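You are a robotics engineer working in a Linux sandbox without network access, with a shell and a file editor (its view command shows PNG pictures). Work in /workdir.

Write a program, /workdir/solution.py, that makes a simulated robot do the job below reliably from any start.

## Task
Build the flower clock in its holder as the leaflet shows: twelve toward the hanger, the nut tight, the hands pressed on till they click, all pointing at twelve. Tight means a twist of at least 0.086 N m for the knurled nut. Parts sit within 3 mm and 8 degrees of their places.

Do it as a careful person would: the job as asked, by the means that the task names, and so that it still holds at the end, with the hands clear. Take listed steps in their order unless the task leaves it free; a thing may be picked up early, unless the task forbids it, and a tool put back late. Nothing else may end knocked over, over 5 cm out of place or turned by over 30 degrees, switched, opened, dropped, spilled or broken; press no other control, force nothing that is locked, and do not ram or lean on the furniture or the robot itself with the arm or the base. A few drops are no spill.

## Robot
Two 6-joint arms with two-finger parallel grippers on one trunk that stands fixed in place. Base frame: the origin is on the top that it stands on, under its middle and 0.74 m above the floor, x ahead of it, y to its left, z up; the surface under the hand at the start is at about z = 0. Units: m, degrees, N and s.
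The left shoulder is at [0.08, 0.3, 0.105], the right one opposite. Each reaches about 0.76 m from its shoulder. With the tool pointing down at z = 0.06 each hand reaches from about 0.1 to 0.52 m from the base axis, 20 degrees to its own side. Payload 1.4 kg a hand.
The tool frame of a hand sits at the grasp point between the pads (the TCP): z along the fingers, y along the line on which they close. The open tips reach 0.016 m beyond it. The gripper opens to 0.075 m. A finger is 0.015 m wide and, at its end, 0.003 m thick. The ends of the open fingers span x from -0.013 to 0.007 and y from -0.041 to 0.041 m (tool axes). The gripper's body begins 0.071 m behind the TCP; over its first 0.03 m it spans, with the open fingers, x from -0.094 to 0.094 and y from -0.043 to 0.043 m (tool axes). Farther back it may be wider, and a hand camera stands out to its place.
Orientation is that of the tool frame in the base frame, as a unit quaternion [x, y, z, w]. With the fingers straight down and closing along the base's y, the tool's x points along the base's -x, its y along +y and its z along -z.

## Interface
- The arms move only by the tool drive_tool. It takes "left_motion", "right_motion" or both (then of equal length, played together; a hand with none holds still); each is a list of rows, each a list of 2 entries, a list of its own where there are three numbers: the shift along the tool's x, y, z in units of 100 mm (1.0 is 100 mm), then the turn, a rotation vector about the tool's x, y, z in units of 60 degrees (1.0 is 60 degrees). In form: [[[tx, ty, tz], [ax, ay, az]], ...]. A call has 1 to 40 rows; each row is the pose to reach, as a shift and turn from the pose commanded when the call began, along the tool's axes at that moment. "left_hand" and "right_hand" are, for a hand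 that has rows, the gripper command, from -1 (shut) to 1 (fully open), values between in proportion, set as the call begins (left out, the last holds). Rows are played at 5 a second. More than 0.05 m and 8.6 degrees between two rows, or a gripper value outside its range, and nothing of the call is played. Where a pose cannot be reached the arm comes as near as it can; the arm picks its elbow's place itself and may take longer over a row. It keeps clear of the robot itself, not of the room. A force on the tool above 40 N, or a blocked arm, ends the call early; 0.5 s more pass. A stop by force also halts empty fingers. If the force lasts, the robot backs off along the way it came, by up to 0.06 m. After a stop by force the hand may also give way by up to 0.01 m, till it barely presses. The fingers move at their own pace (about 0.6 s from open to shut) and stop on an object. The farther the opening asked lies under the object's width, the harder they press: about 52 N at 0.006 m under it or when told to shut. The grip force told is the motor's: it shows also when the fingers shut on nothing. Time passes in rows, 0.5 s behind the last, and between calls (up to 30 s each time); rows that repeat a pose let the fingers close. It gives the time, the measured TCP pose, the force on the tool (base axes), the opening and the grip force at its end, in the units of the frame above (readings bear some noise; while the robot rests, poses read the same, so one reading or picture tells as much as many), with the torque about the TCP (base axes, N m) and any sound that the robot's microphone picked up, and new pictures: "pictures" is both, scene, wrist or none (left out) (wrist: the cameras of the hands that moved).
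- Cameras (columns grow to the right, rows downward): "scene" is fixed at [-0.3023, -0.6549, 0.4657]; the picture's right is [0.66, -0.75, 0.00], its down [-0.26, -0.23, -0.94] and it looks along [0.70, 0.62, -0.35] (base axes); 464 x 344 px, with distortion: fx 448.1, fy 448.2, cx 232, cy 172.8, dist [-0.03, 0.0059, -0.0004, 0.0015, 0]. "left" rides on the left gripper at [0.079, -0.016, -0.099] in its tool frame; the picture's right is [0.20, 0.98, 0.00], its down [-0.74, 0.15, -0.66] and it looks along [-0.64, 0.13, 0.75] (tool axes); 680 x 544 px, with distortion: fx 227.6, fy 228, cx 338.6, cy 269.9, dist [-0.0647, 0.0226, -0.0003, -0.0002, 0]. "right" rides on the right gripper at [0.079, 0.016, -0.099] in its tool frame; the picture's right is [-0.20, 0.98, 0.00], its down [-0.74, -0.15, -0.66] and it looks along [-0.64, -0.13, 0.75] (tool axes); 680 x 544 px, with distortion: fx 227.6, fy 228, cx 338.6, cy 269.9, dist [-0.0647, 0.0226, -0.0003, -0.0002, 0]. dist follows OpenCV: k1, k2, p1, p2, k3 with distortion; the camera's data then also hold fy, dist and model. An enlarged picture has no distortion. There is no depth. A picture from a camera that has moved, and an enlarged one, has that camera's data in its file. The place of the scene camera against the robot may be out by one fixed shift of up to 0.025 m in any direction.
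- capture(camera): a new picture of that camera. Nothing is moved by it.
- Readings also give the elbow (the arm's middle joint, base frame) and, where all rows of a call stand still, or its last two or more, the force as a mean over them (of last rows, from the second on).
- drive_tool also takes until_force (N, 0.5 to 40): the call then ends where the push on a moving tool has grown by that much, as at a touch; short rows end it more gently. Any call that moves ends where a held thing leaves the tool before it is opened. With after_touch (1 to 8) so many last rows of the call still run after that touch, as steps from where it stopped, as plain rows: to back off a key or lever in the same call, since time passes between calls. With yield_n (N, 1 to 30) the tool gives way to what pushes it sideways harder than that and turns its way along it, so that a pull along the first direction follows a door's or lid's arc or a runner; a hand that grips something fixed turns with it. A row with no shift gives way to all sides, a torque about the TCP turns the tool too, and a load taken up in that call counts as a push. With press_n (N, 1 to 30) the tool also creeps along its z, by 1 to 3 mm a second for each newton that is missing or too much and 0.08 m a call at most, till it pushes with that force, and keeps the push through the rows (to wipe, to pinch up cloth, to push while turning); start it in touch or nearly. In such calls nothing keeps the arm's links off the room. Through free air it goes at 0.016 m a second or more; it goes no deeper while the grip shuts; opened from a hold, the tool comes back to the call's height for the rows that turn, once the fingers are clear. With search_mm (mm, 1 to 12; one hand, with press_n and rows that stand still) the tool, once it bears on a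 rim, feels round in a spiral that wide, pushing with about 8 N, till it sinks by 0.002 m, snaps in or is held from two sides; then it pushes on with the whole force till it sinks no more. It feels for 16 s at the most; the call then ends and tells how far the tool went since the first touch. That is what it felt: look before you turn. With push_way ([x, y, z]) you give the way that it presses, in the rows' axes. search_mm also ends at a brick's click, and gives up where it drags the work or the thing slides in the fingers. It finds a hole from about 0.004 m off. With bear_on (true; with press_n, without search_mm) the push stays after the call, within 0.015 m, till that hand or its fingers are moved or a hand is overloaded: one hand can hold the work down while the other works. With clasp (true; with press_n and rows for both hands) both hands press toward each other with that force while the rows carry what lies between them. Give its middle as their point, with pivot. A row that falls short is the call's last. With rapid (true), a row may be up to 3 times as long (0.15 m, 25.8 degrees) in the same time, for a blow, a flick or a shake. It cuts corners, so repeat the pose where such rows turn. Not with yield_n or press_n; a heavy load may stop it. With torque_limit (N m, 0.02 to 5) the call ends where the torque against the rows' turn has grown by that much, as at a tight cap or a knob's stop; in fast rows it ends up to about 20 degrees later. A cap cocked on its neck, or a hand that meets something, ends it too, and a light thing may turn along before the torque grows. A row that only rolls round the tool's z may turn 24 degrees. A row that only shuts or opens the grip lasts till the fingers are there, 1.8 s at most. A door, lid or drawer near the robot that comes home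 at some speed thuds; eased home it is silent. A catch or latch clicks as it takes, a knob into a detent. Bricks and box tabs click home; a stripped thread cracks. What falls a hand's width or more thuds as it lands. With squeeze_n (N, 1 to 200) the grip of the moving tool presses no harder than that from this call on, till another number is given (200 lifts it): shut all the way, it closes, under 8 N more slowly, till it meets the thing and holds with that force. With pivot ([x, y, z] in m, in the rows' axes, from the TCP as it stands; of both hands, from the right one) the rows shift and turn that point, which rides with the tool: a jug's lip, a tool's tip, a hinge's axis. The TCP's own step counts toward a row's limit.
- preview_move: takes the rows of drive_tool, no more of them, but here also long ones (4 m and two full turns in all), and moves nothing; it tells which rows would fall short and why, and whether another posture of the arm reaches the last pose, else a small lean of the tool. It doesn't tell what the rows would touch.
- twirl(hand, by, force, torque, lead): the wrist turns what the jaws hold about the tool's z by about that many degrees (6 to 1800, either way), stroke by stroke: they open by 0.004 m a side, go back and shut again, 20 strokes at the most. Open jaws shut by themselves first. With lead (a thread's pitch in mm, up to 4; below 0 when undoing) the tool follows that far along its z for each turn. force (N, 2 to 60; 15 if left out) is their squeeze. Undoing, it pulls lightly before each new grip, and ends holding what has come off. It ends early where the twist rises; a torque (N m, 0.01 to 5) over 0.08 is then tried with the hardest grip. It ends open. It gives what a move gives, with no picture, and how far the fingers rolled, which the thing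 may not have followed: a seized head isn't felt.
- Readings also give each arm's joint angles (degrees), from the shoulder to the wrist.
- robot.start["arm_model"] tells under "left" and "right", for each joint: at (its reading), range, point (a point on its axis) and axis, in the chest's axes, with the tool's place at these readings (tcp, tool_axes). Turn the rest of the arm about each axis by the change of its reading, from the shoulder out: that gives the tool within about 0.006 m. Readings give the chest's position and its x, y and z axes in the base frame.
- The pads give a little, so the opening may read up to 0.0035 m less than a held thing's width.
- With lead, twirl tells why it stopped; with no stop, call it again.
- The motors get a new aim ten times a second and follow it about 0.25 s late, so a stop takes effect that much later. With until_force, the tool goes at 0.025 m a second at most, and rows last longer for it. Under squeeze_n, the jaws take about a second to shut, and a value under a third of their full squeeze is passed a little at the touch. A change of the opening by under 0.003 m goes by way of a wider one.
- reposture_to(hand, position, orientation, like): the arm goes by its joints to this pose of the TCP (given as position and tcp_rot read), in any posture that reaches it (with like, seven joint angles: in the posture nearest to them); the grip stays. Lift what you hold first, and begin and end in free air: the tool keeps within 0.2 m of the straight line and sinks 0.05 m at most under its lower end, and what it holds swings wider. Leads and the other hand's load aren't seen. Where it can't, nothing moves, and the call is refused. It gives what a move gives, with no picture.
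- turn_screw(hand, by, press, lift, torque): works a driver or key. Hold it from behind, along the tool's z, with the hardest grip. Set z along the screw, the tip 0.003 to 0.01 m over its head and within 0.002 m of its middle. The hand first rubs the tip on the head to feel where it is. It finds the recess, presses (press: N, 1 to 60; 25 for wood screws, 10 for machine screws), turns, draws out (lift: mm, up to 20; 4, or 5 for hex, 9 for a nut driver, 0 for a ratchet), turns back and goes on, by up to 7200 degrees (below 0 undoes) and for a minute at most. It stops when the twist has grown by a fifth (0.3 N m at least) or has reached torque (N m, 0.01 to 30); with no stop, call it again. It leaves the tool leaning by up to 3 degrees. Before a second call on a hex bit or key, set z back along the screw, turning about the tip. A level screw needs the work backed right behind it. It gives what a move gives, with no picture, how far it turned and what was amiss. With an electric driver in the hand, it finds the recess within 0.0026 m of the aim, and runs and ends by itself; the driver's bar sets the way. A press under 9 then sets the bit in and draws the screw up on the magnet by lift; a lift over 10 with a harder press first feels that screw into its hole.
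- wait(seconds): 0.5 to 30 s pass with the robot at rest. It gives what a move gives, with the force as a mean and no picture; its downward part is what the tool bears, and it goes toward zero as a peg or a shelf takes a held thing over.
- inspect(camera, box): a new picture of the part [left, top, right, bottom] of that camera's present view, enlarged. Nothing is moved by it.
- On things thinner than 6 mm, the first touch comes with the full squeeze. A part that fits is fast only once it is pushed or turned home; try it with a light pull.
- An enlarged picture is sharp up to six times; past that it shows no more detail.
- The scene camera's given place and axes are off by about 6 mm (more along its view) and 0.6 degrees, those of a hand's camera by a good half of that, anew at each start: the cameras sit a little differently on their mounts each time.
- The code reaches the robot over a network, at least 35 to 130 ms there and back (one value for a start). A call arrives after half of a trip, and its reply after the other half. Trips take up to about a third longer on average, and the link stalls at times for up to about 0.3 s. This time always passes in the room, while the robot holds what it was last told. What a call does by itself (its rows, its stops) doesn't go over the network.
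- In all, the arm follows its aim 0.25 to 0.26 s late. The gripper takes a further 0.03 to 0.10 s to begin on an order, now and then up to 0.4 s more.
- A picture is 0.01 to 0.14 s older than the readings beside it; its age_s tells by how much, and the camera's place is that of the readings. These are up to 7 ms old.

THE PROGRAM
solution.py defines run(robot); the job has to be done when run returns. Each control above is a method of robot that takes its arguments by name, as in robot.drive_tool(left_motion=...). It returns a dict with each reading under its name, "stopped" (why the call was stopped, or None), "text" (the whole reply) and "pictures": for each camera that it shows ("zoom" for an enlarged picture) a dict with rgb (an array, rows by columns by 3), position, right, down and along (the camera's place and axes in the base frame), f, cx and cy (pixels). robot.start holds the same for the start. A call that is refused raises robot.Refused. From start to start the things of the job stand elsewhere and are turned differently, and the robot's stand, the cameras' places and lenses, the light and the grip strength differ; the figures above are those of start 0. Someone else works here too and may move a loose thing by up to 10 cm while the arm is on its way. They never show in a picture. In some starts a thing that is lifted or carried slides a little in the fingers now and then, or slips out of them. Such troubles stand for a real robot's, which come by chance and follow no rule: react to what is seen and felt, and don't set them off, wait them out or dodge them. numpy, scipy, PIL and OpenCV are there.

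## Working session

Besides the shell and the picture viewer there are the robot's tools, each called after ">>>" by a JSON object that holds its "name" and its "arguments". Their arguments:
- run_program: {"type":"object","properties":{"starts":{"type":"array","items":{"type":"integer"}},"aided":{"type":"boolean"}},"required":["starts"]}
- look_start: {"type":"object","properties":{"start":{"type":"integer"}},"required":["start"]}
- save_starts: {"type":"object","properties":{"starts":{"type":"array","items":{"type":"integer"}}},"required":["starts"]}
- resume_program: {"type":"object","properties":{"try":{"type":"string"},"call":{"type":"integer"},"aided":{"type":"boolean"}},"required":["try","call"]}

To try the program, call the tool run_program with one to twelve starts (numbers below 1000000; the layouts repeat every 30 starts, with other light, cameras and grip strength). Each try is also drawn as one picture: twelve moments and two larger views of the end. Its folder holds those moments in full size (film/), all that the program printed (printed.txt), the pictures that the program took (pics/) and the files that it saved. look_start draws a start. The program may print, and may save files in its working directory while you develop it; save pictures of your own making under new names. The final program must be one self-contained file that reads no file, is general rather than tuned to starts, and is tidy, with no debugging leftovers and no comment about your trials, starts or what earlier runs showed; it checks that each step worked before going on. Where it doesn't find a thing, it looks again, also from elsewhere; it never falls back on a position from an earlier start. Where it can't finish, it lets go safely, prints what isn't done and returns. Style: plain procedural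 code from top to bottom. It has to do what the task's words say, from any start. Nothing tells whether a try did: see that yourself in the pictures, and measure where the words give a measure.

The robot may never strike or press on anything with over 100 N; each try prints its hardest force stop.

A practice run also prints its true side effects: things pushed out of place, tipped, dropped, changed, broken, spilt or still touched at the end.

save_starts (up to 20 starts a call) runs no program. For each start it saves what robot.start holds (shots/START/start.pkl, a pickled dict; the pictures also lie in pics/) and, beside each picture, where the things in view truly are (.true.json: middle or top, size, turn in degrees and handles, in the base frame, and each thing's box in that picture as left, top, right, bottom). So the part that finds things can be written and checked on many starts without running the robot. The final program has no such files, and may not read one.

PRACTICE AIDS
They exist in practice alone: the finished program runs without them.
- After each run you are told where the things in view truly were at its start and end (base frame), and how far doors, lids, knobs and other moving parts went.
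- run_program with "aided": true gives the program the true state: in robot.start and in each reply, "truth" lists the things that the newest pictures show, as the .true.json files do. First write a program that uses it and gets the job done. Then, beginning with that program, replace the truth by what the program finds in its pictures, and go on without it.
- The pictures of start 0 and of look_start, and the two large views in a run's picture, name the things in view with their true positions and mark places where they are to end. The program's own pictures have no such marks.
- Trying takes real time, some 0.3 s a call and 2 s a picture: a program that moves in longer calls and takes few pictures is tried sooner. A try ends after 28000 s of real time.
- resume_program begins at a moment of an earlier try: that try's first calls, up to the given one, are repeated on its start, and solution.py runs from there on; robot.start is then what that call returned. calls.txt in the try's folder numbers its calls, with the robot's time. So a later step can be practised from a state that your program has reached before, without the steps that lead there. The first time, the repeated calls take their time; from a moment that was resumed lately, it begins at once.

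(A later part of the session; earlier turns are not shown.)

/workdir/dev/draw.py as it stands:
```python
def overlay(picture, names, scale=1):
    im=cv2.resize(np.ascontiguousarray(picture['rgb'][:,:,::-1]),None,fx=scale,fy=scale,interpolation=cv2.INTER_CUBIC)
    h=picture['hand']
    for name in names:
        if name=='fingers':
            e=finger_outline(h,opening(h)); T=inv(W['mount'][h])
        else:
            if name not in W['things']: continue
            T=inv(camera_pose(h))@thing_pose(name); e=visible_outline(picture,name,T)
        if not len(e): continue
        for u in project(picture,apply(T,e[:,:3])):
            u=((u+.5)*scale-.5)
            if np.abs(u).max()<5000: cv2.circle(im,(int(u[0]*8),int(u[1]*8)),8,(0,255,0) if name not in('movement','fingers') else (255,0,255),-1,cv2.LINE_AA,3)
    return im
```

```bash
cd /workdir && cat src/d_motion.py src/e_plan.py
```

```text
# ---------------------------------------------------------------- moving the arms

SHOULDER = 1
SHOULDER_STIFFNESS = 1.4  # N m for a degree
SMALLEST_STEP = np.array([0.1, 0.2, 0.2, 0.12, 0.1, 0.15])  # what a sticking joint can be moved by


def start_arms():
    W["command"] = {hand: read_joints(hand) for hand in SIDE}
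    W["drag"] = {hand: np.array([0.4, 1.0, 0.55, 0.7, 0.7, 0.85]) for hand in SIDE}


def grip_command(width):
    return float(np.clip(2 * width / FULL_OPENING - 1, -1, 1))


def as_rows(hand, path):
    back = inv(forward(hand, W["command"][hand]))
    steps = [to_vector(back @ forward(hand, q)) for q in path]
    return {hand + "_motion": [[(v[:3] * 10).tolist(), (v[3:] / DEG / 60).tolist()] for v in steps]}


def play(hand, path, width=None, **options):
    """Commands joint angles row by row; gives why the robot stopped early, or None."""
    if width is not None:
        options[hand + "_hand"] = grip_command(width)
    for first in range(0, len(path), 40):
        piece = path[first:first + 40]
        reply = call("drive_tool", **as_rows(hand, piece), **options)
        W["command"][hand] = np.array(piece[-1], float)
        if reply["stopped"] or "out of reach" in reply["text"]:
            regain(hand)
            return reply["stopped"] or "out of reach"
    return None


def allowed(hand, corners):
    """Whether the robot itself sees nothing against a way."""
    rows = in_rows(hand, corners, 0.04, 10)
    rows = [rows[i] for i in np.unique(np.linspace(0, len(rows) - 1, 40).round().astype(int))]
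    try:
        return "fall short" not in call("preview_move", **as_rows(hand, rows))["text"]
    except W["robot"].Refused:
        return False


def in_rows(hand, corners, step=0.03, turn=7.0):
    """Rows along straight lines in joint space, from the present command through the corners."""
    rows, q = [], W["command"][hand]
    for corner in corners:
        corner = np.clip(corner, LOW + 0.3, HIGH - 0.3)
        poses = [forward(hand, q + (corner - q) * t) for t in np.linspace(0, 1, 7)]
        hops = np.array([to_vector(inv(a) @ b) for a, b in zip(poses, poses[1:])])
        n = 6 * max(np.linalg.norm(hops[:, :3], axis=1).max() / step, np.linalg.norm(hops[:, 3:], axis=1).max() / DEG / turn)
        n = int(np.ceil(max(n, np.abs(corner - q).max() / 10, 1)))
        rows += [q + (corner - q) * (k + 1) / n for k in range(n)]
        q = corner
    return rows


def stand(hand, rows=1, **options):
    return play(hand, [W["command"][hand]] * rows, **options)


def set_opening(hand, width, squeeze=200):
    stand(hand, 4 if squeeze == 200 else 7, width=width, squeeze_n=squeeze)


def regain(hand):
    """Sets the robot's command to where the arm is, so that both it and this program know it."""
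    q = np.clip(read_joints(hand), LOW + 0.5, HIGH - 0.5)
    T = forward(hand, q)
    try:
        call("reposture_to", hand=hand, position=T[:3, 3].tolist(),
             orientation=Rotation.from_matrix(T[:3, :3]).as_quat().tolist(), like=np.insert(q, 2, 0).tolist())
    except W["robot"].Refused:
        if np.abs(W["command"][hand] - q).max() < 3:
            return
    W["command"][hand] = q


def glide(hand, corners, step=0.01, **options):
    """Moves through joint readings, each joint's command running ahead by as much as its friction holds it back."""
    q, drag = read_joints(hand), W["drag"][hand]
    path = []
    for corner in corners:
        way = corner - q
        lead = np.where(np.abs(way) > SMALLEST_STEP, np.sign(way) * drag, 0)
        path += [q + lead] * (not path) + [corner + lead]
        q = corner
    start = in_rows(hand, path[:1])
    before, W["command"][hand] = W["command"][hand], start[-1]
    rows = start + in_rows(hand, path[1:], step, min(7.0, 400 * step))
    W["command"][hand] = before
    stopped = play(hand, rows + rows[-1:], **options)
    lag = (W["command"][hand] - read_joints(hand)) * np.sign(way)
    if not stopped:
        drag += 0.25 * np.where(np.abs(way) > 1, np.clip(lag, 0.2, 1.6) - drag, 0)
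    return stopped


def needed_joints(hand, T):
    q = joints_for(hand, T)
    if joint_room(q) < -3:
        raise Unfinished(f"the {hand} arm can't reach where it has to go")
    return np.clip(q, LOW + 1, HIGH - 1)


def move(hand, T, step=0.008, **options):
    """A straight move of the tool to a true pose."""
    here = tool_pose(hand)
    way = to_vector(inv(here) @ T)
    n = int(max(np.linalg.norm(way[:3]) / 0.025, np.linalg.norm(way[3:]) / DEG / 12)) + 1
    corners = [joints_for(hand, here @ to_pose(way * (k + 1) / n)) for k in range(n - 1)]
    return glide(hand, [q for q in corners if joint_room(q) > 0] + [needed_joints(hand, T)], step, **options)


def point_jacobian(hand, q, point):
    """How a point on the tool shifts, and the tool turns, for one degree of each joint."""
    T = forward(hand, q)
    columns = []
    for e in np.eye(6):
        moved = forward(hand, q + 0.01 * e)
        columns.append(np.r_[apply(moved, point) - apply(T, point), to_vector(moved @ inv(T))[3:]] / 0.01)
    return np.stack(columns, 1)


def fine_joints(hand, point):
    """The three joints that place a point best: the shoulder and the wrist while the tool points down."""
    if tool_pose(hand)[2, 2] < -0.5:
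        return [SHOULDER, 3, 4]
    J = point_jacobian(hand, read_joints(hand), point)[:3]
    return max(([0, 2, 3], [0, 2, 4], [0, 3, 4], [2, 3, 4]), key=lambda joints: np.linalg.svd(J[:, joints])[1][-1])


def trim(hand, point, goal, across=0.3 * MM, up=1.0 * MM, tries=14):
    """Brings a point of the tool to a goal with a few joints, while friction holds the others still.

    The shoulder sticks hardest, so its smallest steps are made with short pulses.
    """
    joints, drag = fine_joints(hand, point), W["drag"][hand]
    pulse = 1.8 * drag[SHOULDER]
    for attempt in range(tries + 1):
        q = read_joints(hand)
        miss = goal - apply(tool_pose(hand, q), point)
        level, centred = abs(miss[2]) < up, np.hypot(miss[0], miss[1]) < across
        if level and centred or attempt == tries or np.linalg.norm(miss) > 0.025:
            return level and centred
        J = point_jacobian(hand, q, point)[:3]
        used = [j for j in joints if j != SHOULDER or not level]
        rows = slice(0, len(used))
        way = np.zeros(6)
        way[used] = np.linalg.lstsq(J[rows][:, used], miss[rows], rcond=None)[0]
        way = np.clip(way, -3, 3)
        moving = np.abs(way) * np.linalg.norm(J, axis=0) > 0.5 * across
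        ahead = (W["command"][hand] - q) * np.sign(way)
        lead = np.maximum(0.75 * drag + 0.9 * np.abs(way), np.minimum(ahead, 2 * drag) + 0.6 * np.abs(way) + 0.02)
        command = q + np.where(moving, np.sign(way) * lead, 0)
        if moving[SHOULDER] and abs(way[SHOULDER]) < 0.6:
            command[SHOULDER] = q[SHOULDER]
            kick = command + np.eye(6)[SHOULDER] * np.sign(way[SHOULDER]) * (pulse + 1.2 * abs(way[SHOULDER]))
            play(hand, np.clip([kick, command], LOW + 0.3, HIGH - 0.3))
            gone = (read_joints(hand) - q)[SHOULDER] / way[SHOULDER]
            pulse = np.clip(pulse + (0.17 if gone < 0.3 else -0.2 if gone > 1.5 else 0), 1, 3.2)
        else:
            play(hand, in_rows(hand, [command]))


def ease(hand):
    """Takes the strain off the joints without moving them."""
    play(hand, in_rows(hand, [read_joints(hand)]))



def sink(hand, point, height, push=3.0):
    """Lowers a point of the tool to a height with the shoulder alone; False if it is held up before that."""
    drag = W["drag"][hand][SHOULDER]
    for _ in range(12):
        q = read_joints(hand)
        rate = -point_jacobian(hand, q, point)[2, SHOULDER]
        left = (apply(tool_pose(hand, q), point)[2] - height) / rate
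        if left * rate < 0.4 * MM:
            return True
        ahead = W["command"][hand][SHOULDER] - q[SHOULDER]
        most = drag + 0.3 + push * rate / DEG / SHOULDER_STIFFNESS
        if ahead > most - 0.05:
            return False
        q[SHOULDER] += min(max(ahead, 0.8 * drag) + max(0.7 * left, 0.15), most)
        if play(hand, in_rows(hand, [q], 0.006)):
            return False
    return False


# ---------------------------------------------------------------- keeping clear

LEAFLET_GAP, LEAFLET_SLOPE = 0.135, 0.42  # the leaflet leans back from this far behind the holder's middle


def surface_points(name):
    """Points spread over a thing, for keeping clear of it."""
    if name == "holder":
        return np.vstack([frame_points(*BLOCK, 8), frame_points(*BLOCK[:2], 0.028, 4), frame_points(*PLATE, 12)])
    if name == "movement":
        return np.vstack([frame_points(*CASE, 5), [[0, 0, z] for z in (0.065, 0.075, 0.085, SHAFT_TIP)]])
    if name in FIXTURES:
        pegs = [(np.array(row[5]) * MM, 0.012 if row[5][2] > 30 else 0.004) for row in PARTS.values() if row[4] == name]
        return np.vstack([frame_points(*BOARD, 22)] + [ring_points(r, z, 6, p[:2]) for p, r in pegs for z in (p[2] / 2 + 0.005, p[2] + 0.004)])
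    if name == "steel hanger":
        return frame_points(0.033, 0.015, HEIGHT[name], 5) + [0.019, 0, 0]
    if name == "flowered dial":
        return np.vstack([ring_points(r, HEIGHT[name], n) for r, n in ((0.06, 36), (0.045, 24), (0.028, 14))])
    pointer = [[x, 0, POINTER_TOP] for x in np.linspace(0.01, POINTER[name][-1, 0], 6)] if name in POINTER else []
    return np.array([*ring_points(RADIUS[name], HEIGHT[name], 12), *pointer])


SURFACE = {name: surface_points(name) for name in (*FIXTURES, *PARTS)}


def posture(hand, heading, distance, turn, height=0.16):
    """Joint angles with the tool down; the heading and the hand's turn count toward the robot's middle."""
    s = -SIDE[hand]
    place = arm_base(hand) * [1, 1, 0] + rz(s * heading) @ [distance, 0, height]
    return inverse(hand, pose(place, downward(s * (heading + turn))))


def parked(hand):
    return posture(hand, -50, 0.2, 0, 0.2)


def surroundings(hand, skip=(), alone=False):
    """Balls for all that an arm must keep clear of; if alone, the other arm is taken to be parked."""
    other = OTHER[hand]
    q = parked(other) if alone else read_joints(other)
    T = tool_pose(other, q)
    found = [balls([[-0.3 * z, 0, z] for z in np.arange(0.02, 0.5, 0.05)], 0.07),
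             np.vstack(link_balls(other, q)) + [0, 0, 0, 0.02], balls(apply(T, finger_corners(opening(other))), 0.02),
             balls(apply(T, [[-0.05, 0, -0.09], [-0.044, 0, -0.15], [0.01, 0, -0.1], [0.06, 0, -0.105]]), 0.07)]
    for name, thing in W["things"].items():
        if name not in skip and thing["on"] != hand:
            found.append(balls(apply(thing_pose(name), SURFACE[name]), 0))
    return np.vstack(found)


def gap_to(solids, points, radii):
    return min(((points @ s[:, :3].T + s[:, 3]).max(1) - radii).min() for s in solids)


def gap_to_room(points, radii=0.0):
    """How far points stay from the table with its boards, and from the leaflet."""
    wall = (thing_pose("holder")[0, 3] if "holder" in W["things"] else 0.3) + LEAFLET_GAP
    behind = (wall + LEAFLET_SLOPE * points[:, 2] - points[:, 0]) * 0.92
    beside = np.abs(points[:, 1] - (thing_pose("holder")[1, 3] if "holder" in W["things"] else 0.05)) - 0.34
    return (points[:, 2] - BOARD[2] - radii).min(), (np.maximum.reduce([behind, beside, points[:, 2] - 0.27]) - radii).min()


def clearance(hand, q, width, around, T=None):
    """The least gaps around the fingers and around the rest of the arm."""
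    T = tool_pose(hand, q) if T is None else T
    upper, lower = link_balls(hand, q)
    local, radii = apply(inv(T), around[:, :3]), around[:, 3]
    fingers = min(gap_to(FINGER_SOLIDS[s], local - [0, s * width / 2, 0], radii) for s in (1, -1))
    fingers = min(fingers, gap_to_room(apply(T, finger_corners(width)))[1])
    links = np.vstack([upper[3:], lower])
    own = np.linalg.norm(upper[:, :3] - apply(T, W["mount"][hand][:3, 3]), axis=1).min() - 0.068
    body = min(gap_to(PALM_SOLIDS, local, radii), gap_to(PALM_SOLIDS[:2], apply(inv(T), upper[:, :3]), upper[:, 3]), own,
               (np.linalg.norm(links[:, None, :3] - around[:, :3], axis=2) - links[:, 3:] - radii).min(),
               *gap_to_room(apply(T, np.vstack(PALM))), *gap_to_room(links[:, :3], links[:, 3]))
    return fingers, body


def comfort(hand, poses, width, around, margin=0.0):
    """Below 0 where the tool can't take these poses; 1 and more where there is room to spare."""
    least = 2.0
    for T in poses:
        if joint_room(inverse(hand, T)) < -6:
            return -9.0
    for T in poses:
        q = joints_for(hand, T)
        if joint_room(q) < -2:
            return -9.0
        fingers, body = clearance(hand, q, width, around, T)
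        least = min(least, (joint_room(q) - 1) / 5, (fingers - margin - MM) / (4 * MM), (body - margin - 3 * MM) / (12 * MM))
        if least < 0:
            break
    return least


def held_by(hand):
    return next((name for name, thing in W["things"].items() if thing["on"] == hand), None)


def way_lack(hand, corners, around):
    """By how much a way in joint space comes nearer to things than it should; near its ends it has to."""
    gaps, places, load = [], [], held_by(hand)
    inside = inv(tool_pose(hand)) @ thing_pose(load) if load else None
    for a, b in zip(corners, corners[1:]):
        for q in np.linspace(a, b, int(np.abs(b - a).max() / 2) + 2):
            T = tool_pose(hand, q)
            gap = min(*clearance(hand, q, opening(hand), around, T), apply(T, finger_corners(opening(hand)))[:, 2].min() - BOARD[2])
            if load:
                gap = min(gap, gap_to(SOLIDS[load], apply(inv(T @ inside), around[:, :3]), around[:, 3]),
                          *gap_to_room(apply(T @ inside, SURFACE[load])))
            gaps.append(gap)
            places.append(T[:3, 3])
    gone = np.r_[0, np.cumsum(np.linalg.norm(np.diff(places, axis=0), axis=1))]
    wanted = np.minimum(np.minimum(gaps[0] + 0.1 * gone, gaps[-1] + 0.1 * (gone[-1] - gone)) - 3 * MM, 0.02)
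    return max((wanted - gaps).max(), 0)


def raised(hand, q, height):
    """The posture that the shoulder and the elbow alone lift to about this height."""
    q = np.array(q, float)
    while forward(hand, q)[2, 3] < height and q[2] > LOW[2] + 8:
        near = np.linalg.norm((forward(hand, q)[:3, 3] - arm_base(hand))[:2]) < 0.3
        q += [0, -0.3, -1, 1, 0, 0] if near and q[3] < HIGH[3] - 4 else [0, -1, 0, 0, 0, 0]
    return q


def ways_to(hand, start, goal):
    """Ways in joint space, the plainest first."""
    yield [start, goal]
    heights = (0.07, 0.11, 0.15, 0.2, 0.26)
    for height in heights:
        yield [start, raised(hand, start, height), raised(hand, goal, height), goal]
    for height in heights[2:]:
        a, b = raised(hand, start, height), raised(hand, goal, height)
        for share in (0.5, 0, 1):
            yield [start, a, np.r_[a[0] + share * (b[0] - a[0]), 0, 85, 50, (a[4:] + b[4:]) / 2], b, goal]
        yield [start, a, np.r_[a[0], 0, 85, 50, a[4:]], np.r_[b[0], 0, 85, 50, b[4:]], b, goal]


def travel(hand, goal, width=None):
    """Goes to joint readings by the plainest way that keeps clear of everything."""
    for _ in range(2):
        regain(hand)
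        start, around = read_joints(hand), surroundings(hand)
        options = []
        for way in ways_to(hand, start, goal):
            corners = [b for a, b in zip(way, way[1:]) if np.abs(b - a).max() > 0.3] or [goal]
            lack = way_lack(hand, way, around)
            if lack < 0.01 and allowed(hand, corners):
                options.append((lack, len(options), corners))
                if lack == 0:
                    break
        if not options:
            raise Unfinished(f"the {hand} arm has no clear way")
        if not glide(hand, min(options)[2], 0.03, width=width):
            return
    raise Unfinished(f"the {hand} arm was stopped on its way")


# ---------------------------------------------------------------- choosing grips

# How far the finger tips reach below a part
DIP = {"steel hanger": 1.0, "rubber gasket": 0.5, "dial spacer": -2.5, "brass washer": 0.8, "knurled nut": -1.5,
       "hour hand": -0.7, "minute hand": -1.0, "second hand": -1.0}
PINCH_RADIUS = 0.04  # how near the finger tips come to the dial's middle
DIAL_RELEASE = 0.073  # the height at which the dial is let go


def top_grip(name, yaw, lean):
    """The tool in a part's frame as it grips the part from above."""
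    R = downward(yaw, lean)
    inward = min(5.2, 1.3 / max(np.tan(abs(lean) * DEG), 1e-3))
    lowest = R @ [np.copysign(5.2 * MM, lean + 0.01), 0, TIP + 0.5 * MM]
    balance = [4 * MM if name == "steel hanger" else 0, 0, 0]
    return pose(balance - lowest - rz(yaw) @ [np.copysign(inward * MM, lean + 0.01), 0, DIP[name] * MM], R)


def side_grip(flip, aside, yaw, tilt):
    """The tool in the dial's frame as it pinches the rim, coming in along the heading yaw.

    Where the tool is tilted, the pinch lifts the near side of the dial about the far edge of its stand.
    """
    R = rz(yaw) @ ry(90 + tilt) @ rz(90 * flip)
    middle = [0, 0, HEIGHT["flowered dial"] / 2 + 0.012 * np.tan(tilt * DEG)]
    return pose(middle + R @ [aside, 0, -TIP - np.sqrt(PINCH_RADIUS ** 2 - aside ** 2)], R)


def pinch_opening(tilt):
    return 0.02 + 0.144 * np.tan(tilt * DEG)


def seat_pose(name, yaw=0.0, height=None):
    return thing_pose("movement") @ pose((0, 0, SEAT[name] if height is None else height), rz(yaw))


def placing_comfort(hand, name, grip, yaw, around):
    poses = [seat_pose(name, yaw, z) @ grip for z in (SEAT[name] + 3 * MM, SHAFT_TIP + 0.01)]
    width = 0.01 if name == "flowered dial" else 2 * RADIUS[name] + 0.008
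    return comfort(hand, poses, width, around)


def facing_cost(hand, T):
    """Turning the wrist far from its middle costs a little."""
    q = inverse(hand, T)
    return 9.0 if q is None else (q[5] / 110) ** 2


def best_placing(hand, name, grip, yaws):
    around = surroundings(hand, ["movement", *[n for n in PARTS if W["things"].get(n, {}).get("on") == "movement"]], True)
    options = []
    for yaw in yaws:
        room = placing_comfort(hand, name, grip, yaw, around)
        options.append((min(room, 1.2) - 0.3 * facing_cost(hand, seat_pose(name, yaw) @ grip), room, yaw))
    return max(options)


def choose_top_grip(name, liked=10):
    """The hand and the grip, from above, with which a part is best taken to the clock."""
    T = thing_pose(name)
    is_round = name != "steel hanger" and name not in POINTER
    width = 2 * RADIUS[name] + 0.014
    options = []
    for hand in SIDE:
        around = surroundings(hand, [name], True)
        around = around[(np.linalg.norm(around[:, :2] - T[:2, 3], axis=1) > 0.006) | (around[:, 3] > 0)]
        for lean in (10, 5, 15, 0, 20, 25, 30, 35, 40, 45, -10):
            if options and max(options)[0] > 1.2 - abs(lean - liked) / 50:
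                continue
            picks = []
            for yaw in np.arange(-180, 180, 15) if is_round else (0, -12, 12) if name in POINTER else (0, 180):
                grip = top_grip(name, yaw, lean)
                room = comfort(hand, [T @ grip, lifted(T @ grip, 0.03)], width, around)
                if room > 0:
                    picks.append((min(room, 1.2) - 0.3 * facing_cost(hand, T @ grip) - (0 if is_round else abs(yaw) / 100), yaw))
            for worth, yaw in sorted(picks, reverse=True)[:1 if is_round else 3]:
                grip = top_grip(name, yaw, lean)
                placing, room, _ = best_placing(hand, name, grip, np.arange(-180, 180, 15) if is_round else [0])
                if room > 0:
                    options.append((min(worth, placing) - abs(lean - liked) / 50, hand, yaw, lean))
    return max(options, default=None)


def side_grips(hand, pinch, ends, width, around):
    """For each heading, the worth and the tilt of the best pinch with which the tool can take its poses."""
    best = {}
    for yaw in range(-180, 180, 6):
        for tilt in (0, 3, 6, 9, 12, 15):
            if best.get(yaw, [-9])[0] < 1 - tilt / 25:
                room = comfort(hand, ends(side_grip(*pinch, yaw, tilt)), width(tilt), around)
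                if room > 0:
                    best[yaw] = max(best.get(yaw, (-9, 0)), (min(room, 1.0) - tilt / 25, tilt))
    return best


def dial_placings(hand, pinch):
    name = "flowered dial"
    low, high = seat_pose(name, 0, DIAL_RELEASE), seat_pose(name, 0, SHAFT_TIP + 0.015)
    return side_grips(hand, pinch, lambda grip: [low @ grip, low @ grip @ pose((0, 0, -0.03)), high @ grip],
                      lambda tilt: 0.01, surroundings(hand, [name, "dial spacer"], True))


def choose_side_grip():
    """The hand and the pinches with which the dial is best taken and put, twelve ahead if that can be."""
    T = thing_pose("flowered dial")
    options = []
    for aside in (0, 0.025, -0.025):
        for hand in SIDE:
            for pinch in ((1, aside), (-1, aside)):
                picks = side_grips(hand, pinch, lambda grip: [T @ grip, T @ grip @ pose((0, 0, -0.04)), lifted(T @ grip, 0.02)],
                                   pinch_opening, surroundings(hand, ["flowered dial"], True))
                for b, (put, put_tilt) in dial_placings(hand, pinch).items() if picks else ():
                    options += [(min(pick, put) + (pick + put) / 10 - 0.2 * (a != b) - abs(wrap(b - a)) / 500,
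                                 hand, (*pinch, a, tilt), (*pinch, b, put_tilt)) for a, (pick, tilt) in picks.items()]
        if options and max(options)[0] > 0.85:
            break
    return max(options, default=None)


def go_and_watch(hand, point):
    """Takes a hand to where its camera has a good view of a place, past the other arm."""
    around = surroundings(hand)
    wanted = point + np.vstack([ring_points(0.055, 0.003, 12), [[0, 0, 0.003]] * 4])
    options = []
    for heading in range(-180, 180, 15):
        for steep in (48, 60, 72):
            for distance in (0.18, 0.22, 0.27):
                eye, R = point - distance * (rz(heading) @ ry(steep))[:, 0], downward(heading, 76 - steep)
                T = pose(eye - R @ W["mount"][hand][:3, 3], R)
                room = comfort(hand, [T], FULL_OPENING, around, 0.015)
                if room > 0:
                    options.append((min(room, 1) - 3 * hidden(hand, wanted, eye=eye).mean() - 4 * distance + steep / 200, T))
    if not options:
        raise Unfinished(f"the {hand} hand has no place to look from")
    travel(hand, needed_joints(hand, max(options, key=lambda o: o[0])[1]), FULL_OPENING)
```

```bash
cd /workdir && cat src/f_tasks.py src/z_run.py dev/hooks.py dev/s1.py
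```

```text
# ---------------------------------------------------------------- looking around

BOARD_OF = {"left": ("dial board", (0.12, 0.64)), "right": ("hands board", (-0.52, 0.04))}
# Where a hand goes to look: heading of the arm toward the middle, distance from its foot, turn of the hand toward the middle
LOOKOUTS = [(0, 0.21, 0), (40, 0.25, 10), (-30, 0.21, -10), (55, 0.27, 35), (20, 0.27, 0), (65, 0.33, 0), (-60, 0.22, -10)]


def park(hand):
    if np.abs(read_joints(hand) - parked(hand)).max() > 6:
        travel(hand, parked(hand))


def see_fixtures(picture):
    for name in (*FIXTURES, "flowered dial"):
        if name in W["things"] and W["things"][name]["on"] not in SIDE:
            see(picture, name, 0.55)


def survey():
    """Finds the boards, the holder and, if it shows, the spacer."""
    for hand in SIDE:
        W["mounted"][hand] = find_mount(hand, prepared(hand, W["lens"][hand]))
    for round_, spot in enumerate(LOOKOUTS):
        for hand in SIDE:
            board, ys = BOARD_OF[hand]
            if round_ > 1 and board in W["things"] and "holder" in W["things"] and W["mounted"][hand]:
                continue
            if spot[0] > 45:
                park(OTHER[hand])
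            travel(hand, posture(hand, *spot))
            picture = wide_picture(hand)
            W["mounted"][hand] |= find_mount(hand, picture)
            see_fixtures(picture)
            for name, span in ((board, ys), ("holder", (-0.2, 0.3))):
                if name not in W["things"]:
                    find_fixture(picture, name, span)
            if "dial spacer" not in W["things"]:
                find_spacer(picture)
    missing = [name for name in FIXTURES if name not in W["things"]]
    if missing:
        raise Unfinished("not found: " + ", ".join(missing))


def search(name):
    """Looks around for a part that isn't where it was thought to be."""
    for spot in LOOKOUTS:
        for hand in ("right", "left"):
            park(OTHER[hand])
            travel(hand, posture(hand, *spot), FULL_OPENING)
            picture = wide_picture(hand)
            see_fixtures(picture)
            if find_spacer(picture):
                return
    raise Unfinished(f"the {name} is nowhere to be seen")


def study(hand, name, wide=True, also=()):
    """Looks closely at a part; tells whether it was found."""
    if wide:
        picture = wide_picture(hand)
        see_fixtures(picture)
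        see(picture, name)
    middle = apply(thing_pose(name), SURFACE[name].mean(0))
    picture = close_picture(hand, middle, np.ptp(SURFACE[name], axis=0).max() + 0.06)
    for other in also:
        see(picture, other)
    return see(picture, name)


# ---------------------------------------------------------------- taking and fitting parts

SQUEEZE = 20


def holds(hand, name):
    return abs(opening(hand) - (2 * RADIUS[name] - MM)) < 3.5 * MM


def pick(name):
    """Takes a part from above; gives the hand that holds it, or None."""
    if name not in W["things"]:
        search(name)
    choice = choose_top_grip(name)
    if choice is None:
        raise Unfinished(f"no way to grip the {name}")
    _, hand, yaw, lean = choice
    grip = top_grip(name, yaw, lean)
    hole = inv(grip)[:3, 3]
    park(OTHER[hand])
    travel(hand, needed_joints(hand, lifted(thing_pose(name) @ grip, 0.035)), 2 * RADIUS[name] + 0.014)
    if not study(hand, name):
        del W["things"][name]
        return None
    move(hand, lifted(thing_pose(name) @ grip, HEIGHT[name] + 0.004))
    study(hand, name)
    move(hand, lifted(thing_pose(name) @ grip, MM), 0.004)
    study(hand, name, False)
    trim(hand, hole, thing_pose(name)[:3, 3], 0.5 * MM, 0.4 * MM)
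    ease(hand)
    set_opening(hand, 0, SQUEEZE)
    doubt(name, spread(0.4, 0.15, 1.5, 2))
    study(hand, name)
    hand_over(name, hand)
    move(hand, lifted(tool_pose(hand), 0.02), 0.005)
    doubt(name, spread(0.15, 0.15, 1.5, 1))
    study(hand, name, False)
    return hand


def in_hand(hand, name):
    return inv(tool_pose(hand)) @ thing_pose(name)


def entry_height(name):
    """The top of the step of the shaft on which a part sits."""
    return SHAFT[1 + list(POINTER).index(name), 2] if name in POINTER else SHAFT[0, 2]


def study_shaft(hand, name):
    picture = wide_picture(hand)
    see_fixtures(picture)
    picture = close_picture(hand, apply(thing_pose("movement"), [0, 0, 0.08]), 0.09)
    see(picture, "movement")
    return see(picture, name)


def thread(hand, name):
    """Brings the part in the hand down the shaft; tells whether it got onto its own step."""
    is_round = name != "steel hanger" and name not in POINTER
    yaw = best_placing(hand, name, inv(in_hand(hand, name)), np.arange(-180, 180, 10))[2] if is_round else 0

    def aim(height):
        return seat_pose(name, yaw, height) @ inv(in_hand(hand, name))

    entry = entry_height(name)
    travel(hand, needed_joints(hand, aim(SHAFT_TIP + 0.012)))
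    study_shaft(hand, name)
    for height in sorted({SHAFT_TIP + 2.5 * MM, entry + 2.5 * MM}, reverse=True):
        move(hand, aim(height), 0.004)
        study_shaft(hand, name)
        trim(hand, in_hand(hand, name)[:3, 3], seat_pose(name, yaw, height)[:3, 3], 0.25 * MM if height < entry + 3 * MM else 0.8 * MM)
    through = sink(hand, in_hand(hand, name)[:3, 3], seat_pose(name, 0, max(entry - 3 * MM, SEAT[name]))[2, 3])
    study_shaft(hand, name)
    return through, aim


def let_go(hand, name):
    ease(hand)
    hand_over(name, "movement")
    set_opening(hand, 2 * RADIUS[name] + 0.01)
    suppose(name, "movement", pose((0, 0, SEAT[name]), rz(yaw_of(inv(thing_pose("movement")) @ thing_pose(name)))), spread(0.5, 0.7, 1.5, 3))
    move(hand, lifted(tool_pose(hand), SHAFT_TIP + 0.008 - SEAT[name]))
    return study(hand, name, also=["movement"])


def fit_ring(name):
    hand = pick(name)
    through, aim = thread(hand, name)
    move(hand, aim(SEAT[name] + 4 * MM), 0.004)
    study_shaft(hand, name)
    sink(hand, in_hand(hand, name)[:3, 3], seat_pose(name)[2, 3] + max(DIP[name], 0) * MM + 0.5 * MM, 1.5)
    study_shaft(hand, name)
    return let_go(hand, name)


# ---------------------------------------------------------------- the dial

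DIAL = "flowered dial"


def study_dial(hand):
    see_fixtures(wide_picture(hand))
    picture = close_picture(hand, thing_pose(DIAL)[:3, 3], 0.19)
    see(picture, "holder")
    return find_twelve(picture) & see(picture, DIAL)


def pinch_dial(hand, pinch):
    grip = side_grip(*pinch)
    park(OTHER[hand])
    travel(hand, needed_joints(hand, thing_pose(DIAL) @ grip @ pose((0, 0, -0.04))), pinch_opening(pinch[-1]))
    see_fixtures(wide_picture(hand))
    move(hand, thing_pose(DIAL) @ grip)
    see_fixtures(wide_picture(hand))
    trim(hand, inv(grip)[:3, 3], thing_pose(DIAL)[:3, 3], 3 * MM, 1.5 * MM)
    ease(hand)
    set_opening(hand, 0, 6)
    set_opening(hand, 0, 40)
    wide_picture(hand)
    T = inv(tool_pose(hand)) @ thing_pose(DIAL)
    up = np.array([0, np.sign(T[1, 2]), 0])
    R = cv2.Rodrigues(np.cross(T[:3, 2], up))[0] @ T[:3, :3]
    suppose(DIAL, hand, pose(T[:3, 3] * [1, 0, 1] - up * HEIGHT[DIAL] / 2, R), spread(2, 1.5, 2.5, 1.5))
    move(hand, lifted(tool_pose(hand), 0.025), 0.012)
    wide_picture(hand)


def lay_dial(hand, pinch):
    helper = OTHER[hand]

    def aim(height):
        R = thing_pose("movement")[:3, :3] @ side_grip(*pinch)[:3, :3]
        return pose(seat_pose(DIAL, 0, height)[:3, 3] - R @ in_hand(hand, DIAL)[:3, 3], R)

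    def look():
        see_fixtures(wide_picture(hand))
        see(close_picture(hand, seat_pose(DIAL, 0, 0.075)[:3, 3], 0.1), "movement")
        return study_dial(helper)

    travel(hand, needed_joints(hand, aim(SHAFT_TIP + 0.018)))
    go_and_watch(helper, thing_pose(DIAL)[:3, 3])
    look()
    trim(hand, in_hand(hand, DIAL)[:3, 3], seat_pose(DIAL, 0, SHAFT_TIP + 0.008)[:3, 3], 0.8 * MM, 4 * MM)
    look()
    trim(hand, in_hand(hand, DIAL)[:3, 3], seat_pose(DIAL, 0, SHAFT_TIP + 0.008)[:3, 3], 0.8 * MM, 4 * MM)
    sink(hand, in_hand(hand, DIAL)[:3, 3], seat_pose(DIAL, 0, 0.088)[2, 3], 1.5)
    look()
    move(hand, aim(DIAL_RELEASE + 2 * MM), 0.008)
    look()
    ease(hand)
    turn = yaw_of(inv(thing_pose("movement")) @ thing_pose(DIAL))
    set_opening(hand, 0.01, 6)
    suppose(DIAL, "movement", pose((0, 0, SEAT[DIAL]), rz(turn)), spread(0.5, 0.7, 1.0, 2))
    back = tool_pose(hand)[:3, 2] * [-1, -1, 0]
    move(hand, pose(0.04 * back / np.linalg.norm(back)) @ tool_pose(hand))
    return study_dial(helper)


def fit_dial():
    _, hand, taking, putting = choose_side_grip()
    pinch_dial(hand, taking)
    return lay_dial(hand, putting)


# ---------------------------------------------------------------- the job

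def begin(robot):
    W.clear()
    W["robot"], W["read"], W["mounted"] = robot, robot.start, {}
    start_filter([*FIXTURES, *PARTS])
    start_cameras()
    start_arms()


def run(robot):
    begin(robot)
    survey()
# ======== development hooks ========
import pickle, time, os, re, traceback
np.set_printoptions(precision=2,suppress=True,linewidth=220)
exec(open('/workdir/dev/draw.py').read())
DEV={'n':0,'pic':None,'names':[],'k':0,'stage':'','t0':time.time(),'truth':{},'data':[]}
U=np.r_[[1000]*3,[57.296]*3]
LOG=open('log.txt','a')
def log(*a): print(f"[{DEV['n']} t{W['read'].get('t',0):.0f}]",*a,flush=True,file=LOG)
_call=call
def call(control,**k):
    r=_call(control,**k); DEV['n']+=1
    for t in r.get('truth',[]) or []: DEV['truth'][t['name']]=t
    txt=r.get('text','')
    extra=[l for l in txt.splitlines() if re.search('sound|hear|click|thud|crack|reach|stop|short|clear',l,re.I)]
    if extra or r.get('stopped') or control in('twirl',): log('CALL',control,r.get('stopped'),extra if control!='twirl' else txt)
    return r
def flush_pic():
    p=DEV['pic']
    if p is not None and DEV['names']:
        im=DEV['im']; cv2.putText(im,' '.join(DEV['names']),(3,538),0,.5,(0,255,255),1)
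        cv2.imwrite(f"v{DEV['picn']:04d}.jpg",im,[1,88]); log('  pic',DEV['picn'],p['hand'][0],f"x{p['zoom']:.1f}",' '.join(DEV['names']))
    DEV['pic']=None; DEV['names']=[]
_prepared=prepared
def prepared(hand,picture):
    flush_pic(); p=_prepared(hand,picture); DEV['pic']=p; DEV['picn']=DEV['n']; DEV['drawn']=[]
    p['state']=dict(read={k:v for k,v in W['read'].items() if k not in('pictures','text')},x=W['x'].copy(),P=W['P'].astype(np.float64).copy() if DEV.get('keep') else None,things={k:dict(v) for k,v in W['things'].items()},mount=dict(W['mount']))
    if DEV.get('keep'):
        pickle.dump({k:v for k,v in p.items() if k!='image'},open(f"p{DEV['n']:04d}.pkl",'wb'))
    return p
_see=see
def see(picture,name,*a,**k):
    ok=_see(picture,name,*a,**k); sh,su=W['last_match']
    if sh>0 and picture is DEV['pic']:
        DEV['names'].append(f"{SHORT(name)}{'+' if ok else '-'}{sh:.2f}/{su:.0f}"); DEV['drawn'].append(name)
        DEV['im']=overlay(picture,DEV['drawn'])
    return ok
def SHORT(n): return {'dial board':'dB','hands board':'hB','holder':'H','movement':'M'}.get(n) or (n.split()[0 if n in POINTER else 1][:4])
def rel(name,to='movement'):
    T=inv(thing_pose(to))@thing_pose(name); return f"xyz{T[:3,3]*1000} yaw{yaw_of(T):.1f} tilt{tilt_of(T):.1f}"
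def status():
    out=[]
    for h in SIDE:
        n=held_by(h)
        if n: out.append(f"{SHORT(n)} {rel(n)} inhand{in_hand(h,n)[:3,3]*1000} w{opening(h)*1000:.1f}")
    return ' '.join(out)
def traced(fn,show=lambda a,r:''):
    def f(*a,**k):
        n0=DEV['n']; r=fn(*a,**k); flush_pic()
        log(fn.__name__,*[x for x in a if isinstance(x,str)],f"({DEV['n']-n0} calls)",'->',r if isinstance(r,(bool,np.bool_,str,tuple,float)) and 'function' not in str(r) else '',show(a,r),status()); return r
    f.__name__=fn.__name__
    return f
trim=traced(trim,lambda a,r:f"miss{(apply(tool_pose(a[0]),a[1])-a[2])*1000}")
move=traced(move,lambda a,r:f"miss{(tool_pose(a[0])[:3,3]-a[1][:3,3])*1000} rot{to_vector(inv(a[1])@tool_pose(a[0]))[3:]/DEG}")
sink=traced(sink,lambda a,r:f"dz{(apply(tool_pose(a[0]),a[1])[2]-a[2])*1000:.1f} lag{W['command'][a[0]]-read_joints(a[0])}")
for _n in 'travel choose_top_grip choose_side_grip best_placing_ find_spacer find_twelve study_dial go_and_watch find_fixture set_opening study study_shaft search'.split():
    if _n in globals(): globals()[_n]=traced(globals()[_n])
let_go=traced(let_go,lambda a,r:rel(a[1]) if a[1] in W['things'] else '')
def checkpoint(tag):
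    import json
    flush_pic(); call('wait',seconds=0.5); S={k:v for k,v in W.items() if k!='robot'}
    pickle.dump((S,DEV['n']),open(f'ck_{tag}.pkl','wb')); log('=== CHECKPOINT',tag,'call',DEV['n'],f"real {time.time()-DEV['t0']:.0f}s")
    json.dump([W['read']['t'],list(map(float,W['read']['left_position'])),list(map(float,W['read']['right_position']))],open(f'ck_{tag}.json','w'))
    print(f"{tag}@{DEV['n']}",end=' ')
def restore(robot,path=None):
    import json,glob
    if path is None:
        r=robot.start; d=lambda v:abs(v[0]-r['t'])*0.001+np.abs(np.array(v[1])-r['left_position']).max()+np.abs(np.array(v[2])-r['right_position']).max()
        path=min(glob.glob('/workdir/runs/*/ck_*.json'),key=lambda f:d(json.load(open(f))))[:-4]+'pkl'
    S,n=pickle.load(open(path,'rb')); W.clear(); W.update(S); W['robot']=robot; DEV['n']=n
    if 'left_position' in robot.start:
        log('restored',path,'drift',*[ (np.array(robot.start[h+'_position'])-W['read'][h+'_position'])*1000 for h in SIDE]); W['read']=robot.start
    return os.path.basename(path)[3:-4]
def guarded(f):
    try: f()
    except Exception as e: flush_pic(); traceback.print_exc(file=LOG); print('EXC',repr(e))
    flush_pic(); LOG.flush()
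def run(robot):
    def job():
        restore(robot); DEV['keep']=True
        fit_dial(); checkpoint('dial')
        fit_ring('brass washer'); checkpoint('wash')
    guarded(job)
```

```bash
cd /workdir && ls runs/012_start0 | head -80 && cat runs/012_start0/log.txt | cut -c1-220
```

```text
calls.txt
ck_dial.json
ck_dial.pkl
ck_wash.json
ck_wash.pkl
film
film.png
log.txt
p0215.pkl
p0217.pkl
p0223.pkl
p0225.pkl
p0232.pkl
p0233.pkl
p0234.pkl
p0235.pkl
p0239.pkl
p0240.pkl
p0241.pkl
p0242.pkl
p0245.pkl
p0246.pkl
p0247.pkl
p0248.pkl
p0250.pkl
p0251.pkl
p0252.pkl
p0253.pkl
p0257.pkl
p0258.pkl
p0267.pkl
p0268.pkl
p0270.pkl
p0271.pkl
p0273.pkl
p0280.pkl
p0281.pkl
p0283.pkl
p0288.pkl
p0289.pkl
p0291.pkl
p0292.pkl
p0297.pkl
p0298.pkl
p0313.pkl
p0314.pkl
p0316.pkl
p0317.pkl
p0321.pkl
p0322.pkl
p0326.pkl
p0327.pkl
pics
printed.txt
solution.py
v0215.jpg
v0217.jpg
v0232.jpg
v0233.jpg
v0234.jpg
v0235.jpg
v0239.jpg
v0240.jpg
v0241.jpg
v0242.jpg
v0245.jpg
v0246.jpg
v0247.jpg
v0248.jpg
v0250.jpg
v0251.jpg
v0252.jpg
v0253.jpg
v0257.jpg
v0258.jpg
v0267.jpg
v0268.jpg
v0270.jpg
v0271.jpg
v0273.jpg
[206 t229] restored /workdir/runs/010_start0/ck_spac.pkl drift [-0.1  0.   0.2] [ 0.1 -0.1  0. ]
[206 t229] choose_side_grip (0 calls) -> (np.float64(0.7905126294218388), 'right', (-1, 0.025, 24, 3), (-1, 0.025, 24, 9))  
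[208 t249] CALL preview_move None ['every row is in reach']
[209 t251] travel left (3 calls) ->   
[211 t252] CALL preview_move None ['every row is in reach']
[212 t252] CALL preview_move None ['every row is in reach']
[213 t252] CALL preview_move None ['every row is in reach']
[214 t261] travel right (5 calls) ->   
[216 t264]   pic 215 r x1.0 dB+0.60/3 dial+0.85/6
[216 t264] move right (1 calls) ->  miss[0.75 0.68 2.06] rot[ 0.18 -0.12  0.09] 
[219 t266]   pic 217 r x1.0 dB-0.53/4 dial+0.77/1
[219 t266] trim right (2 calls) -> True miss[0.25 0.37 1.47] 
[221 t270] set_opening right (1 calls) ->   
[222 t272] set_opening right (1 calls) ->   
[224 t274] move right (1 calls) ->  miss[ 0.3   0.49 -2.26] rot[-0.25  0.08 -0.21] dial xyz[-28.02 266.81  87.92] yaw13.7 tilt2.9 inhand[-24.81   0.6   46.92] w0.7
[227 t275] CALL preview_move None ['every row is in reach']
[228 t278] travel right (3 calls) ->   dial xyz[ -0.03  -3.83 103.99] yaw-0.8 tilt10.2 inhand[-24.81   0.6   46.92] w0.7
[230 t280] CALL preview_move None ['every row is in reach']
[231 t286] travel left (3 calls) ->   dial xyz[  0.1   -4.37 104.2 ] yaw-0.8 tilt10.0 inhand[-24.81   0.6   46.92] w0.7
[231 t286] go_and_watch left (3 calls) ->   dial xyz[  0.1   -4.37 104.2 ] yaw-0.8 tilt10.0 inhand[-24.81   0.6   46.92] w0.7
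[233 t286]   pic 232 r x1.0 H+0.63/6 M+0.79/0 dB+0.58/3
[234 t286]   pic 233 r x5.5 M+0.77/2
[235 t286]   pic 234 l x1.0 H+0.98/10 hB+0.91/4
[235 t286]   pic 235 l x2.4 H+0.76/1
[235 t286] find_twelve (0 calls) -> True  dial xyz[ -1.37  -5.57 103.02] yaw-0.6 tilt10.3 inhand[-24.81   0.6   46.92] w0.7
[235 t286] study_dial left (2 calls) -> True  dial xyz[ -1.05  -5.02 103.68] yaw-0.7 tilt10.3 inhand[-25.19  -0.14  47.31] w0.7
[238 t291] trim right (3 calls) -> True miss[-0.45  0.43 -0.6 ] dial xyz[ -0.45   0.43 101.4 ] yaw1.4 tilt11.0 inhand[-25.19  -0.14  47.31] w0.7
[240 t291]   pic 239 r x1.0 H+0.71/0 M+0.77/0 dB+0.57/1
[241 t291]   pic 240 r x5.3 M+0.72/0
[242 t291]   pic 241 l x1.0 H+0.75/1 hB+0.82/1
[242 t291]   pic 242 l x2.4 H+0.78/1
[242 t291] find_twelve (0 calls) -> True  dial xyz[ -0.3    0.42 101.41] yaw1.5 tilt11.0 inhand[-25.25  -0.1   47.38] w0.7
[242 t291] study_dial left (2 calls) -> True  dial xyz[ -0.32   0.49 101.38] yaw1.4 tilt10.9 inhand[-25.31  -0.09  47.39] w0.7
[242 t291] trim right (0 calls) -> True miss[-0.32  0.49 -0.62] dial xyz[ -0.32   0.49 101.38] yaw1.4 tilt10.9 inhand[-25.31  -0.09  47.39] w0.7
[244 t295] sink right (2 calls) -> True dz-1.5 lag[-0.08  0.61  0.06 -0.09 -0.04 -0.07] dial xyz[-1.24  0.86 86.53] yaw1.1 tilt12.7 inhand[-25.31  -0.09  47.39] w0.7
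[246 t295]   pic 245 r x1.0 H+0.62/5 M+0.55/0 dB+0.61/2
[247 t295]   pic 246 r x5.3 M+0.66/4
[248 t295]   pic 247 l x1.0 H+0.92/1 hB+0.68/0
[248 t295]   pic 248 l x2.4 H+0.86/0
[248 t295] find_twelve (0 calls) -> True  dial xyz[-0.34  0.67 86.9 ] yaw1.0 tilt12.6 inhand[-25.38  -0.06  47.43] w0.7
[248 t295] study_dial left (2 calls) -> True  dial xyz[-0.45  0.54 87.21] yaw1.0 tilt12.6 inhand[-25.36  -0.16  47.35] w0.7
[249 t298] move right (1 calls) ->  miss[-1.25  0.12 -4.97] rot[-0.86 -0.4  -0.89] dial xyz[-1.71  0.29 68.97] yaw-0.1 tilt10.0 inhand[-25.36  -0.16  47.35] w0.7
[251 t298]   pic 250 r x1.0 H+0.56/4 M+0.64/0 dB-0.50/0
[252 t298]   pic 251 r x5.3 M-0.29/0
[253 t298]   pic 252 l x1.0 H+0.70/0 M-0.15/0 hB+0.68/0
[253 t298]   pic 253 l x2.5 H+0.88/0
[253 t298] find_twelve (0 calls) -> True  dial xyz[-0.63  0.13 68.93] yaw-3.0 tilt10.0 inhand[-25.34  -0.19  47.33] w0.7
[253 t298] study_dial left (2 calls) -> True  dial xyz[-0.67 -0.73 69.28] yaw-4.0 tilt9.8 inhand[-24.88  -0.23  47.19] w0.7
[255 t303] set_opening right (1 calls) ->   dial xyz[-0.6  -0.45 69.79] yaw-3.9 tilt9.7 inhand[-24.88  -0.23  47.19] w10.5
[256 t305] move right (1 calls) ->  miss[ 0.53 -1.49 -1.5 ] rot[-0.21  0.22 -0.34] 
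[258 t305]   pic 257 l x1.0 H+0.79/2 M-0.20/0 hB+0.75/1 dial+0.73/3
[258 t305]   pic 258 l x2.5 H+0.96/0
[258 t305] find_twelve (0 calls) -> True  
[258 t305] study_dial left (2 calls) -> True  
[259 t308] === CHECKPOINT dial call 259 real 183s
[259 t308] choose_top_grip brass washer (0 calls) -> (np.float64(1.199645334960224), 'right', np.int64(0), 10)  
[261 t309] CALL preview_move None ['every row is in reach']
[262 t315] travel left (3 calls) ->   
[264 t316] CALL preview_move None ['every row is in reach']
[265 t316] CALL preview_move None ['every row is in reach']
[266 t326] travel right (4 calls) ->   
[268 t326]   pic 267 r x1.0 H+0.62/1 hB+0.99/1 dial+0.63/4 wash+0.93/0
[268 t326]   pic 268 r x5.9 wash+0.68/1
[268 t326] study right brass washer (2 calls) -> True  
[269 t329] move right (1 calls) ->  miss[-0.7  -0.11 -1.65] rot[ 0.12  0.37 -0.04] 
[271 t329]   pic 270 r x1.0 H-0.53/4 hB+0.99/1 dial+0.65/5 wash+0.93/0
[271 t329]   pic 271 r x5.4 wash+0.64/1
[271 t329] study right brass washer (2 calls) -> True  
[272 t331] move right (1 calls) ->  miss[0.68 0.42 1.19] rot[ 0.04 -0.05 -0.12] 
[273 t331]   pic 273 r x5.4 wash+0.79/2
[273 t331] study right brass washer (1 calls) -> True  
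[277 t335] trim right (4 calls) -> True miss[ 0.15 -0.36 -0.16] 
[279 t339] set_opening right (1 calls) ->   
[281 t339]   pic 280 r x1.0 H+0.57/1 hB+1.00/3 dial+0.57/1 wash+0.84/0
[281 t339]   pic 281 r x5.3 wash+0.53/5
[281 t339] study right brass washer (2 calls) -> True  
[282 t342] move right (1 calls) ->  miss[-2.33 -0.69 -0.49] rot[-0.01  0.1   0.  ] wash xyz[ -53.9  -242.45   39.14] yaw7.7 tilt1.3 inhand[-0.53  0.02 16.25] w18.1
[283 t342]   pic 283 r x5.3 wash+0.84/1
[283 t342] study right brass washer (1 calls) -> True  wash xyz[ -53.71 -242.33   39.39] yaw7.7 tilt2.5 inhand[-0.64  0.05 16.17] w18.1
[285 t344] CALL preview_move None ['every row is in reach']
[286 t344] CALL preview_move None ['every row is in reach']
[287 t347] travel right (4 calls) ->   wash xyz[ -3.95   1.04 105.08] yaw40.1 tilt0.3 inhand[-0.64  0.05 16.17] w18.1
[289 t347]   pic 288 r x1.0 H+0.64/2 M+0.63/2 dB+0.61/4 dial+0.81/4
[289 t347]   pic 289 r x5.2 M+0.98/6 wash+0.81/0
[289 t347] study_shaft right brass washer (2 calls) -> True  wash xyz[ -3.18   2.06 106.86] yaw40.3 tilt0.2 inhand[-0.62  0.05 16.13] w18.1
[290 t350] move right (1 calls) ->  miss[-0.66 -0.32 -0.84] rot[ 0.02  0.42 -0.04] wash xyz[-0.75 -0.39 95.64] yaw40.0 tilt0.4 inhand[-0.62  0.05 16.13] w18.1
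[292 t350]   pic 291 r x1.0 H+0.74/12 M-0.41/1 dB+0.59/7 dial+0.76/6
[292 t350]   pic 292 r x5.0 M+0.69/0 wash+0.91/0
[292 t350] study_shaft right brass washer (2 calls) -> True  wash xyz[-1.88 -0.05 94.74] yaw40.0 tilt0.7 inhand[-0.62  0.04 16.12] w18.1
[295 t355] trim right (3 calls) -> True miss[-0.2   0.65  0.3 ] wash xyz[-0.2   0.65 96.8 ] yaw40.1 tilt0.8 inhand[-0.62  0.04 16.12] w18.1
[296 t357] move right (1 calls) ->  miss[-0.3   0.06 -2.41] rot[ 0.29  0.29 -0.17] wash xyz[-0.31 -0.05 80.06] yaw40.1 tilt0.4 inhand[-0.62  0.04 16.12] w18.1
[298 t357]   pic 297 r x1.0 H+0.81/1 M+0.60/0 dB-0.47/1 dial+0.74/2
[298 t357]   pic 298 r x4.6 M+0.91/0 wash+0.92/0
[298 t357] study_shaft right brass washer (2 calls) -> True  wash xyz[-0.28 -0.35 79.78] yaw39.9 tilt0.5 inhand[-0.6   0.05 16.11] w18.1
[308 t367] trim right (10 calls) -> True miss[0.06 0.17 0.59] wash xyz[ 0.06  0.17 83.09] yaw39.9 tilt0.6 inhand[-0.6   0.05 16.11] w18.1
[312 t371] sink right (4 calls) -> True dz-1.5 lag[-0.    1.26 -0.19  0.13 -0.06 -0.03] wash xyz[-0.4  -0.17 75.53] yaw40.0 tilt0.6 inhand[-0.6   0.05 16.11] w18.1
[314 t371]   pic 313 r x1.0 H+0.77/9 M+0.86/1 dB-0.45/6 dial+0.67/5
[314 t371]   pic 314 r x4.6 M+0.93/1 wash+0.94/0
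[314 t371] study_shaft right brass washer (2 calls) -> True  wash xyz[-0.07 -0.2  76.17] yaw39.9 tilt0.6 inhand[-0.6   0.05 16.11] w18.1
[315 t373] move right (1 calls) ->  miss[-0.77 -0.63  0.13] rot[0.16 0.23 0.13] wash xyz[-0.79 -0.7  72.81] yaw39.8 tilt0.3 inhand[-0.6   0.05 16.11] w18.1
[317 t373]   pic 316 r x1.0 H+0.81/2 M-0.52/1 dB-0.37/2 dial+0.65/9
[317 t373]   pic 317 r x4.5 M+0.97/0 wash+0.78/0
[317 t373] study_shaft right brass washer (2 calls) -> True  wash xyz[-1.17 -0.77 72.19] yaw39.8 tilt0.3 inhand[-0.6   0.05 16.11] w18.1
[320 t377] sink right (3 calls) -> True dz0.4 lag[-0.01  1.44 -0.07  0.05 -0.   -0.01] wash xyz[-1.55 -0.69 70.39] yaw39.8 tilt0.3 inhand[-0.6   0.05 16.11] w18.1
[322 t377]   pic 321 r x1.0 H+0.64/9 M-0.51/0 dB-0.45/6 dial+0.64/9
[322 t377]   pic 322 r x4.5 M+0.74/0 wash+0.78/0
[322 t377] study_shaft right brass washer (2 calls) -> True  wash xyz[-1.04 -0.71 70.94] yaw39.9 tilt0.3 inhand[-0.58  0.06 16.08] w18.1
[324 t381] set_opening right (1 calls) ->   
[325 t383] move right (1 calls) ->  miss[-0.11 -0.09  0.41] rot[-0.15  0.07  0.02] 
[327 t383]   pic 326 r x1.0 H+0.77/1 M-0.54/0 dB+0.64/2 dial+0.68/8 wash+1.00/3
[327 t383]   pic 327 r x5.9 M+0.95/1 wash+0.67/2
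[327 t383] study right brass washer (2 calls) -> True  
[327 t383] let_go right brass washer (5 calls) -> True xyz[-0.06 -0.57 68.3 ] yaw39.8 tilt0.2 
[328 t385] === CHECKPOINT wash call 328 real 360s
```

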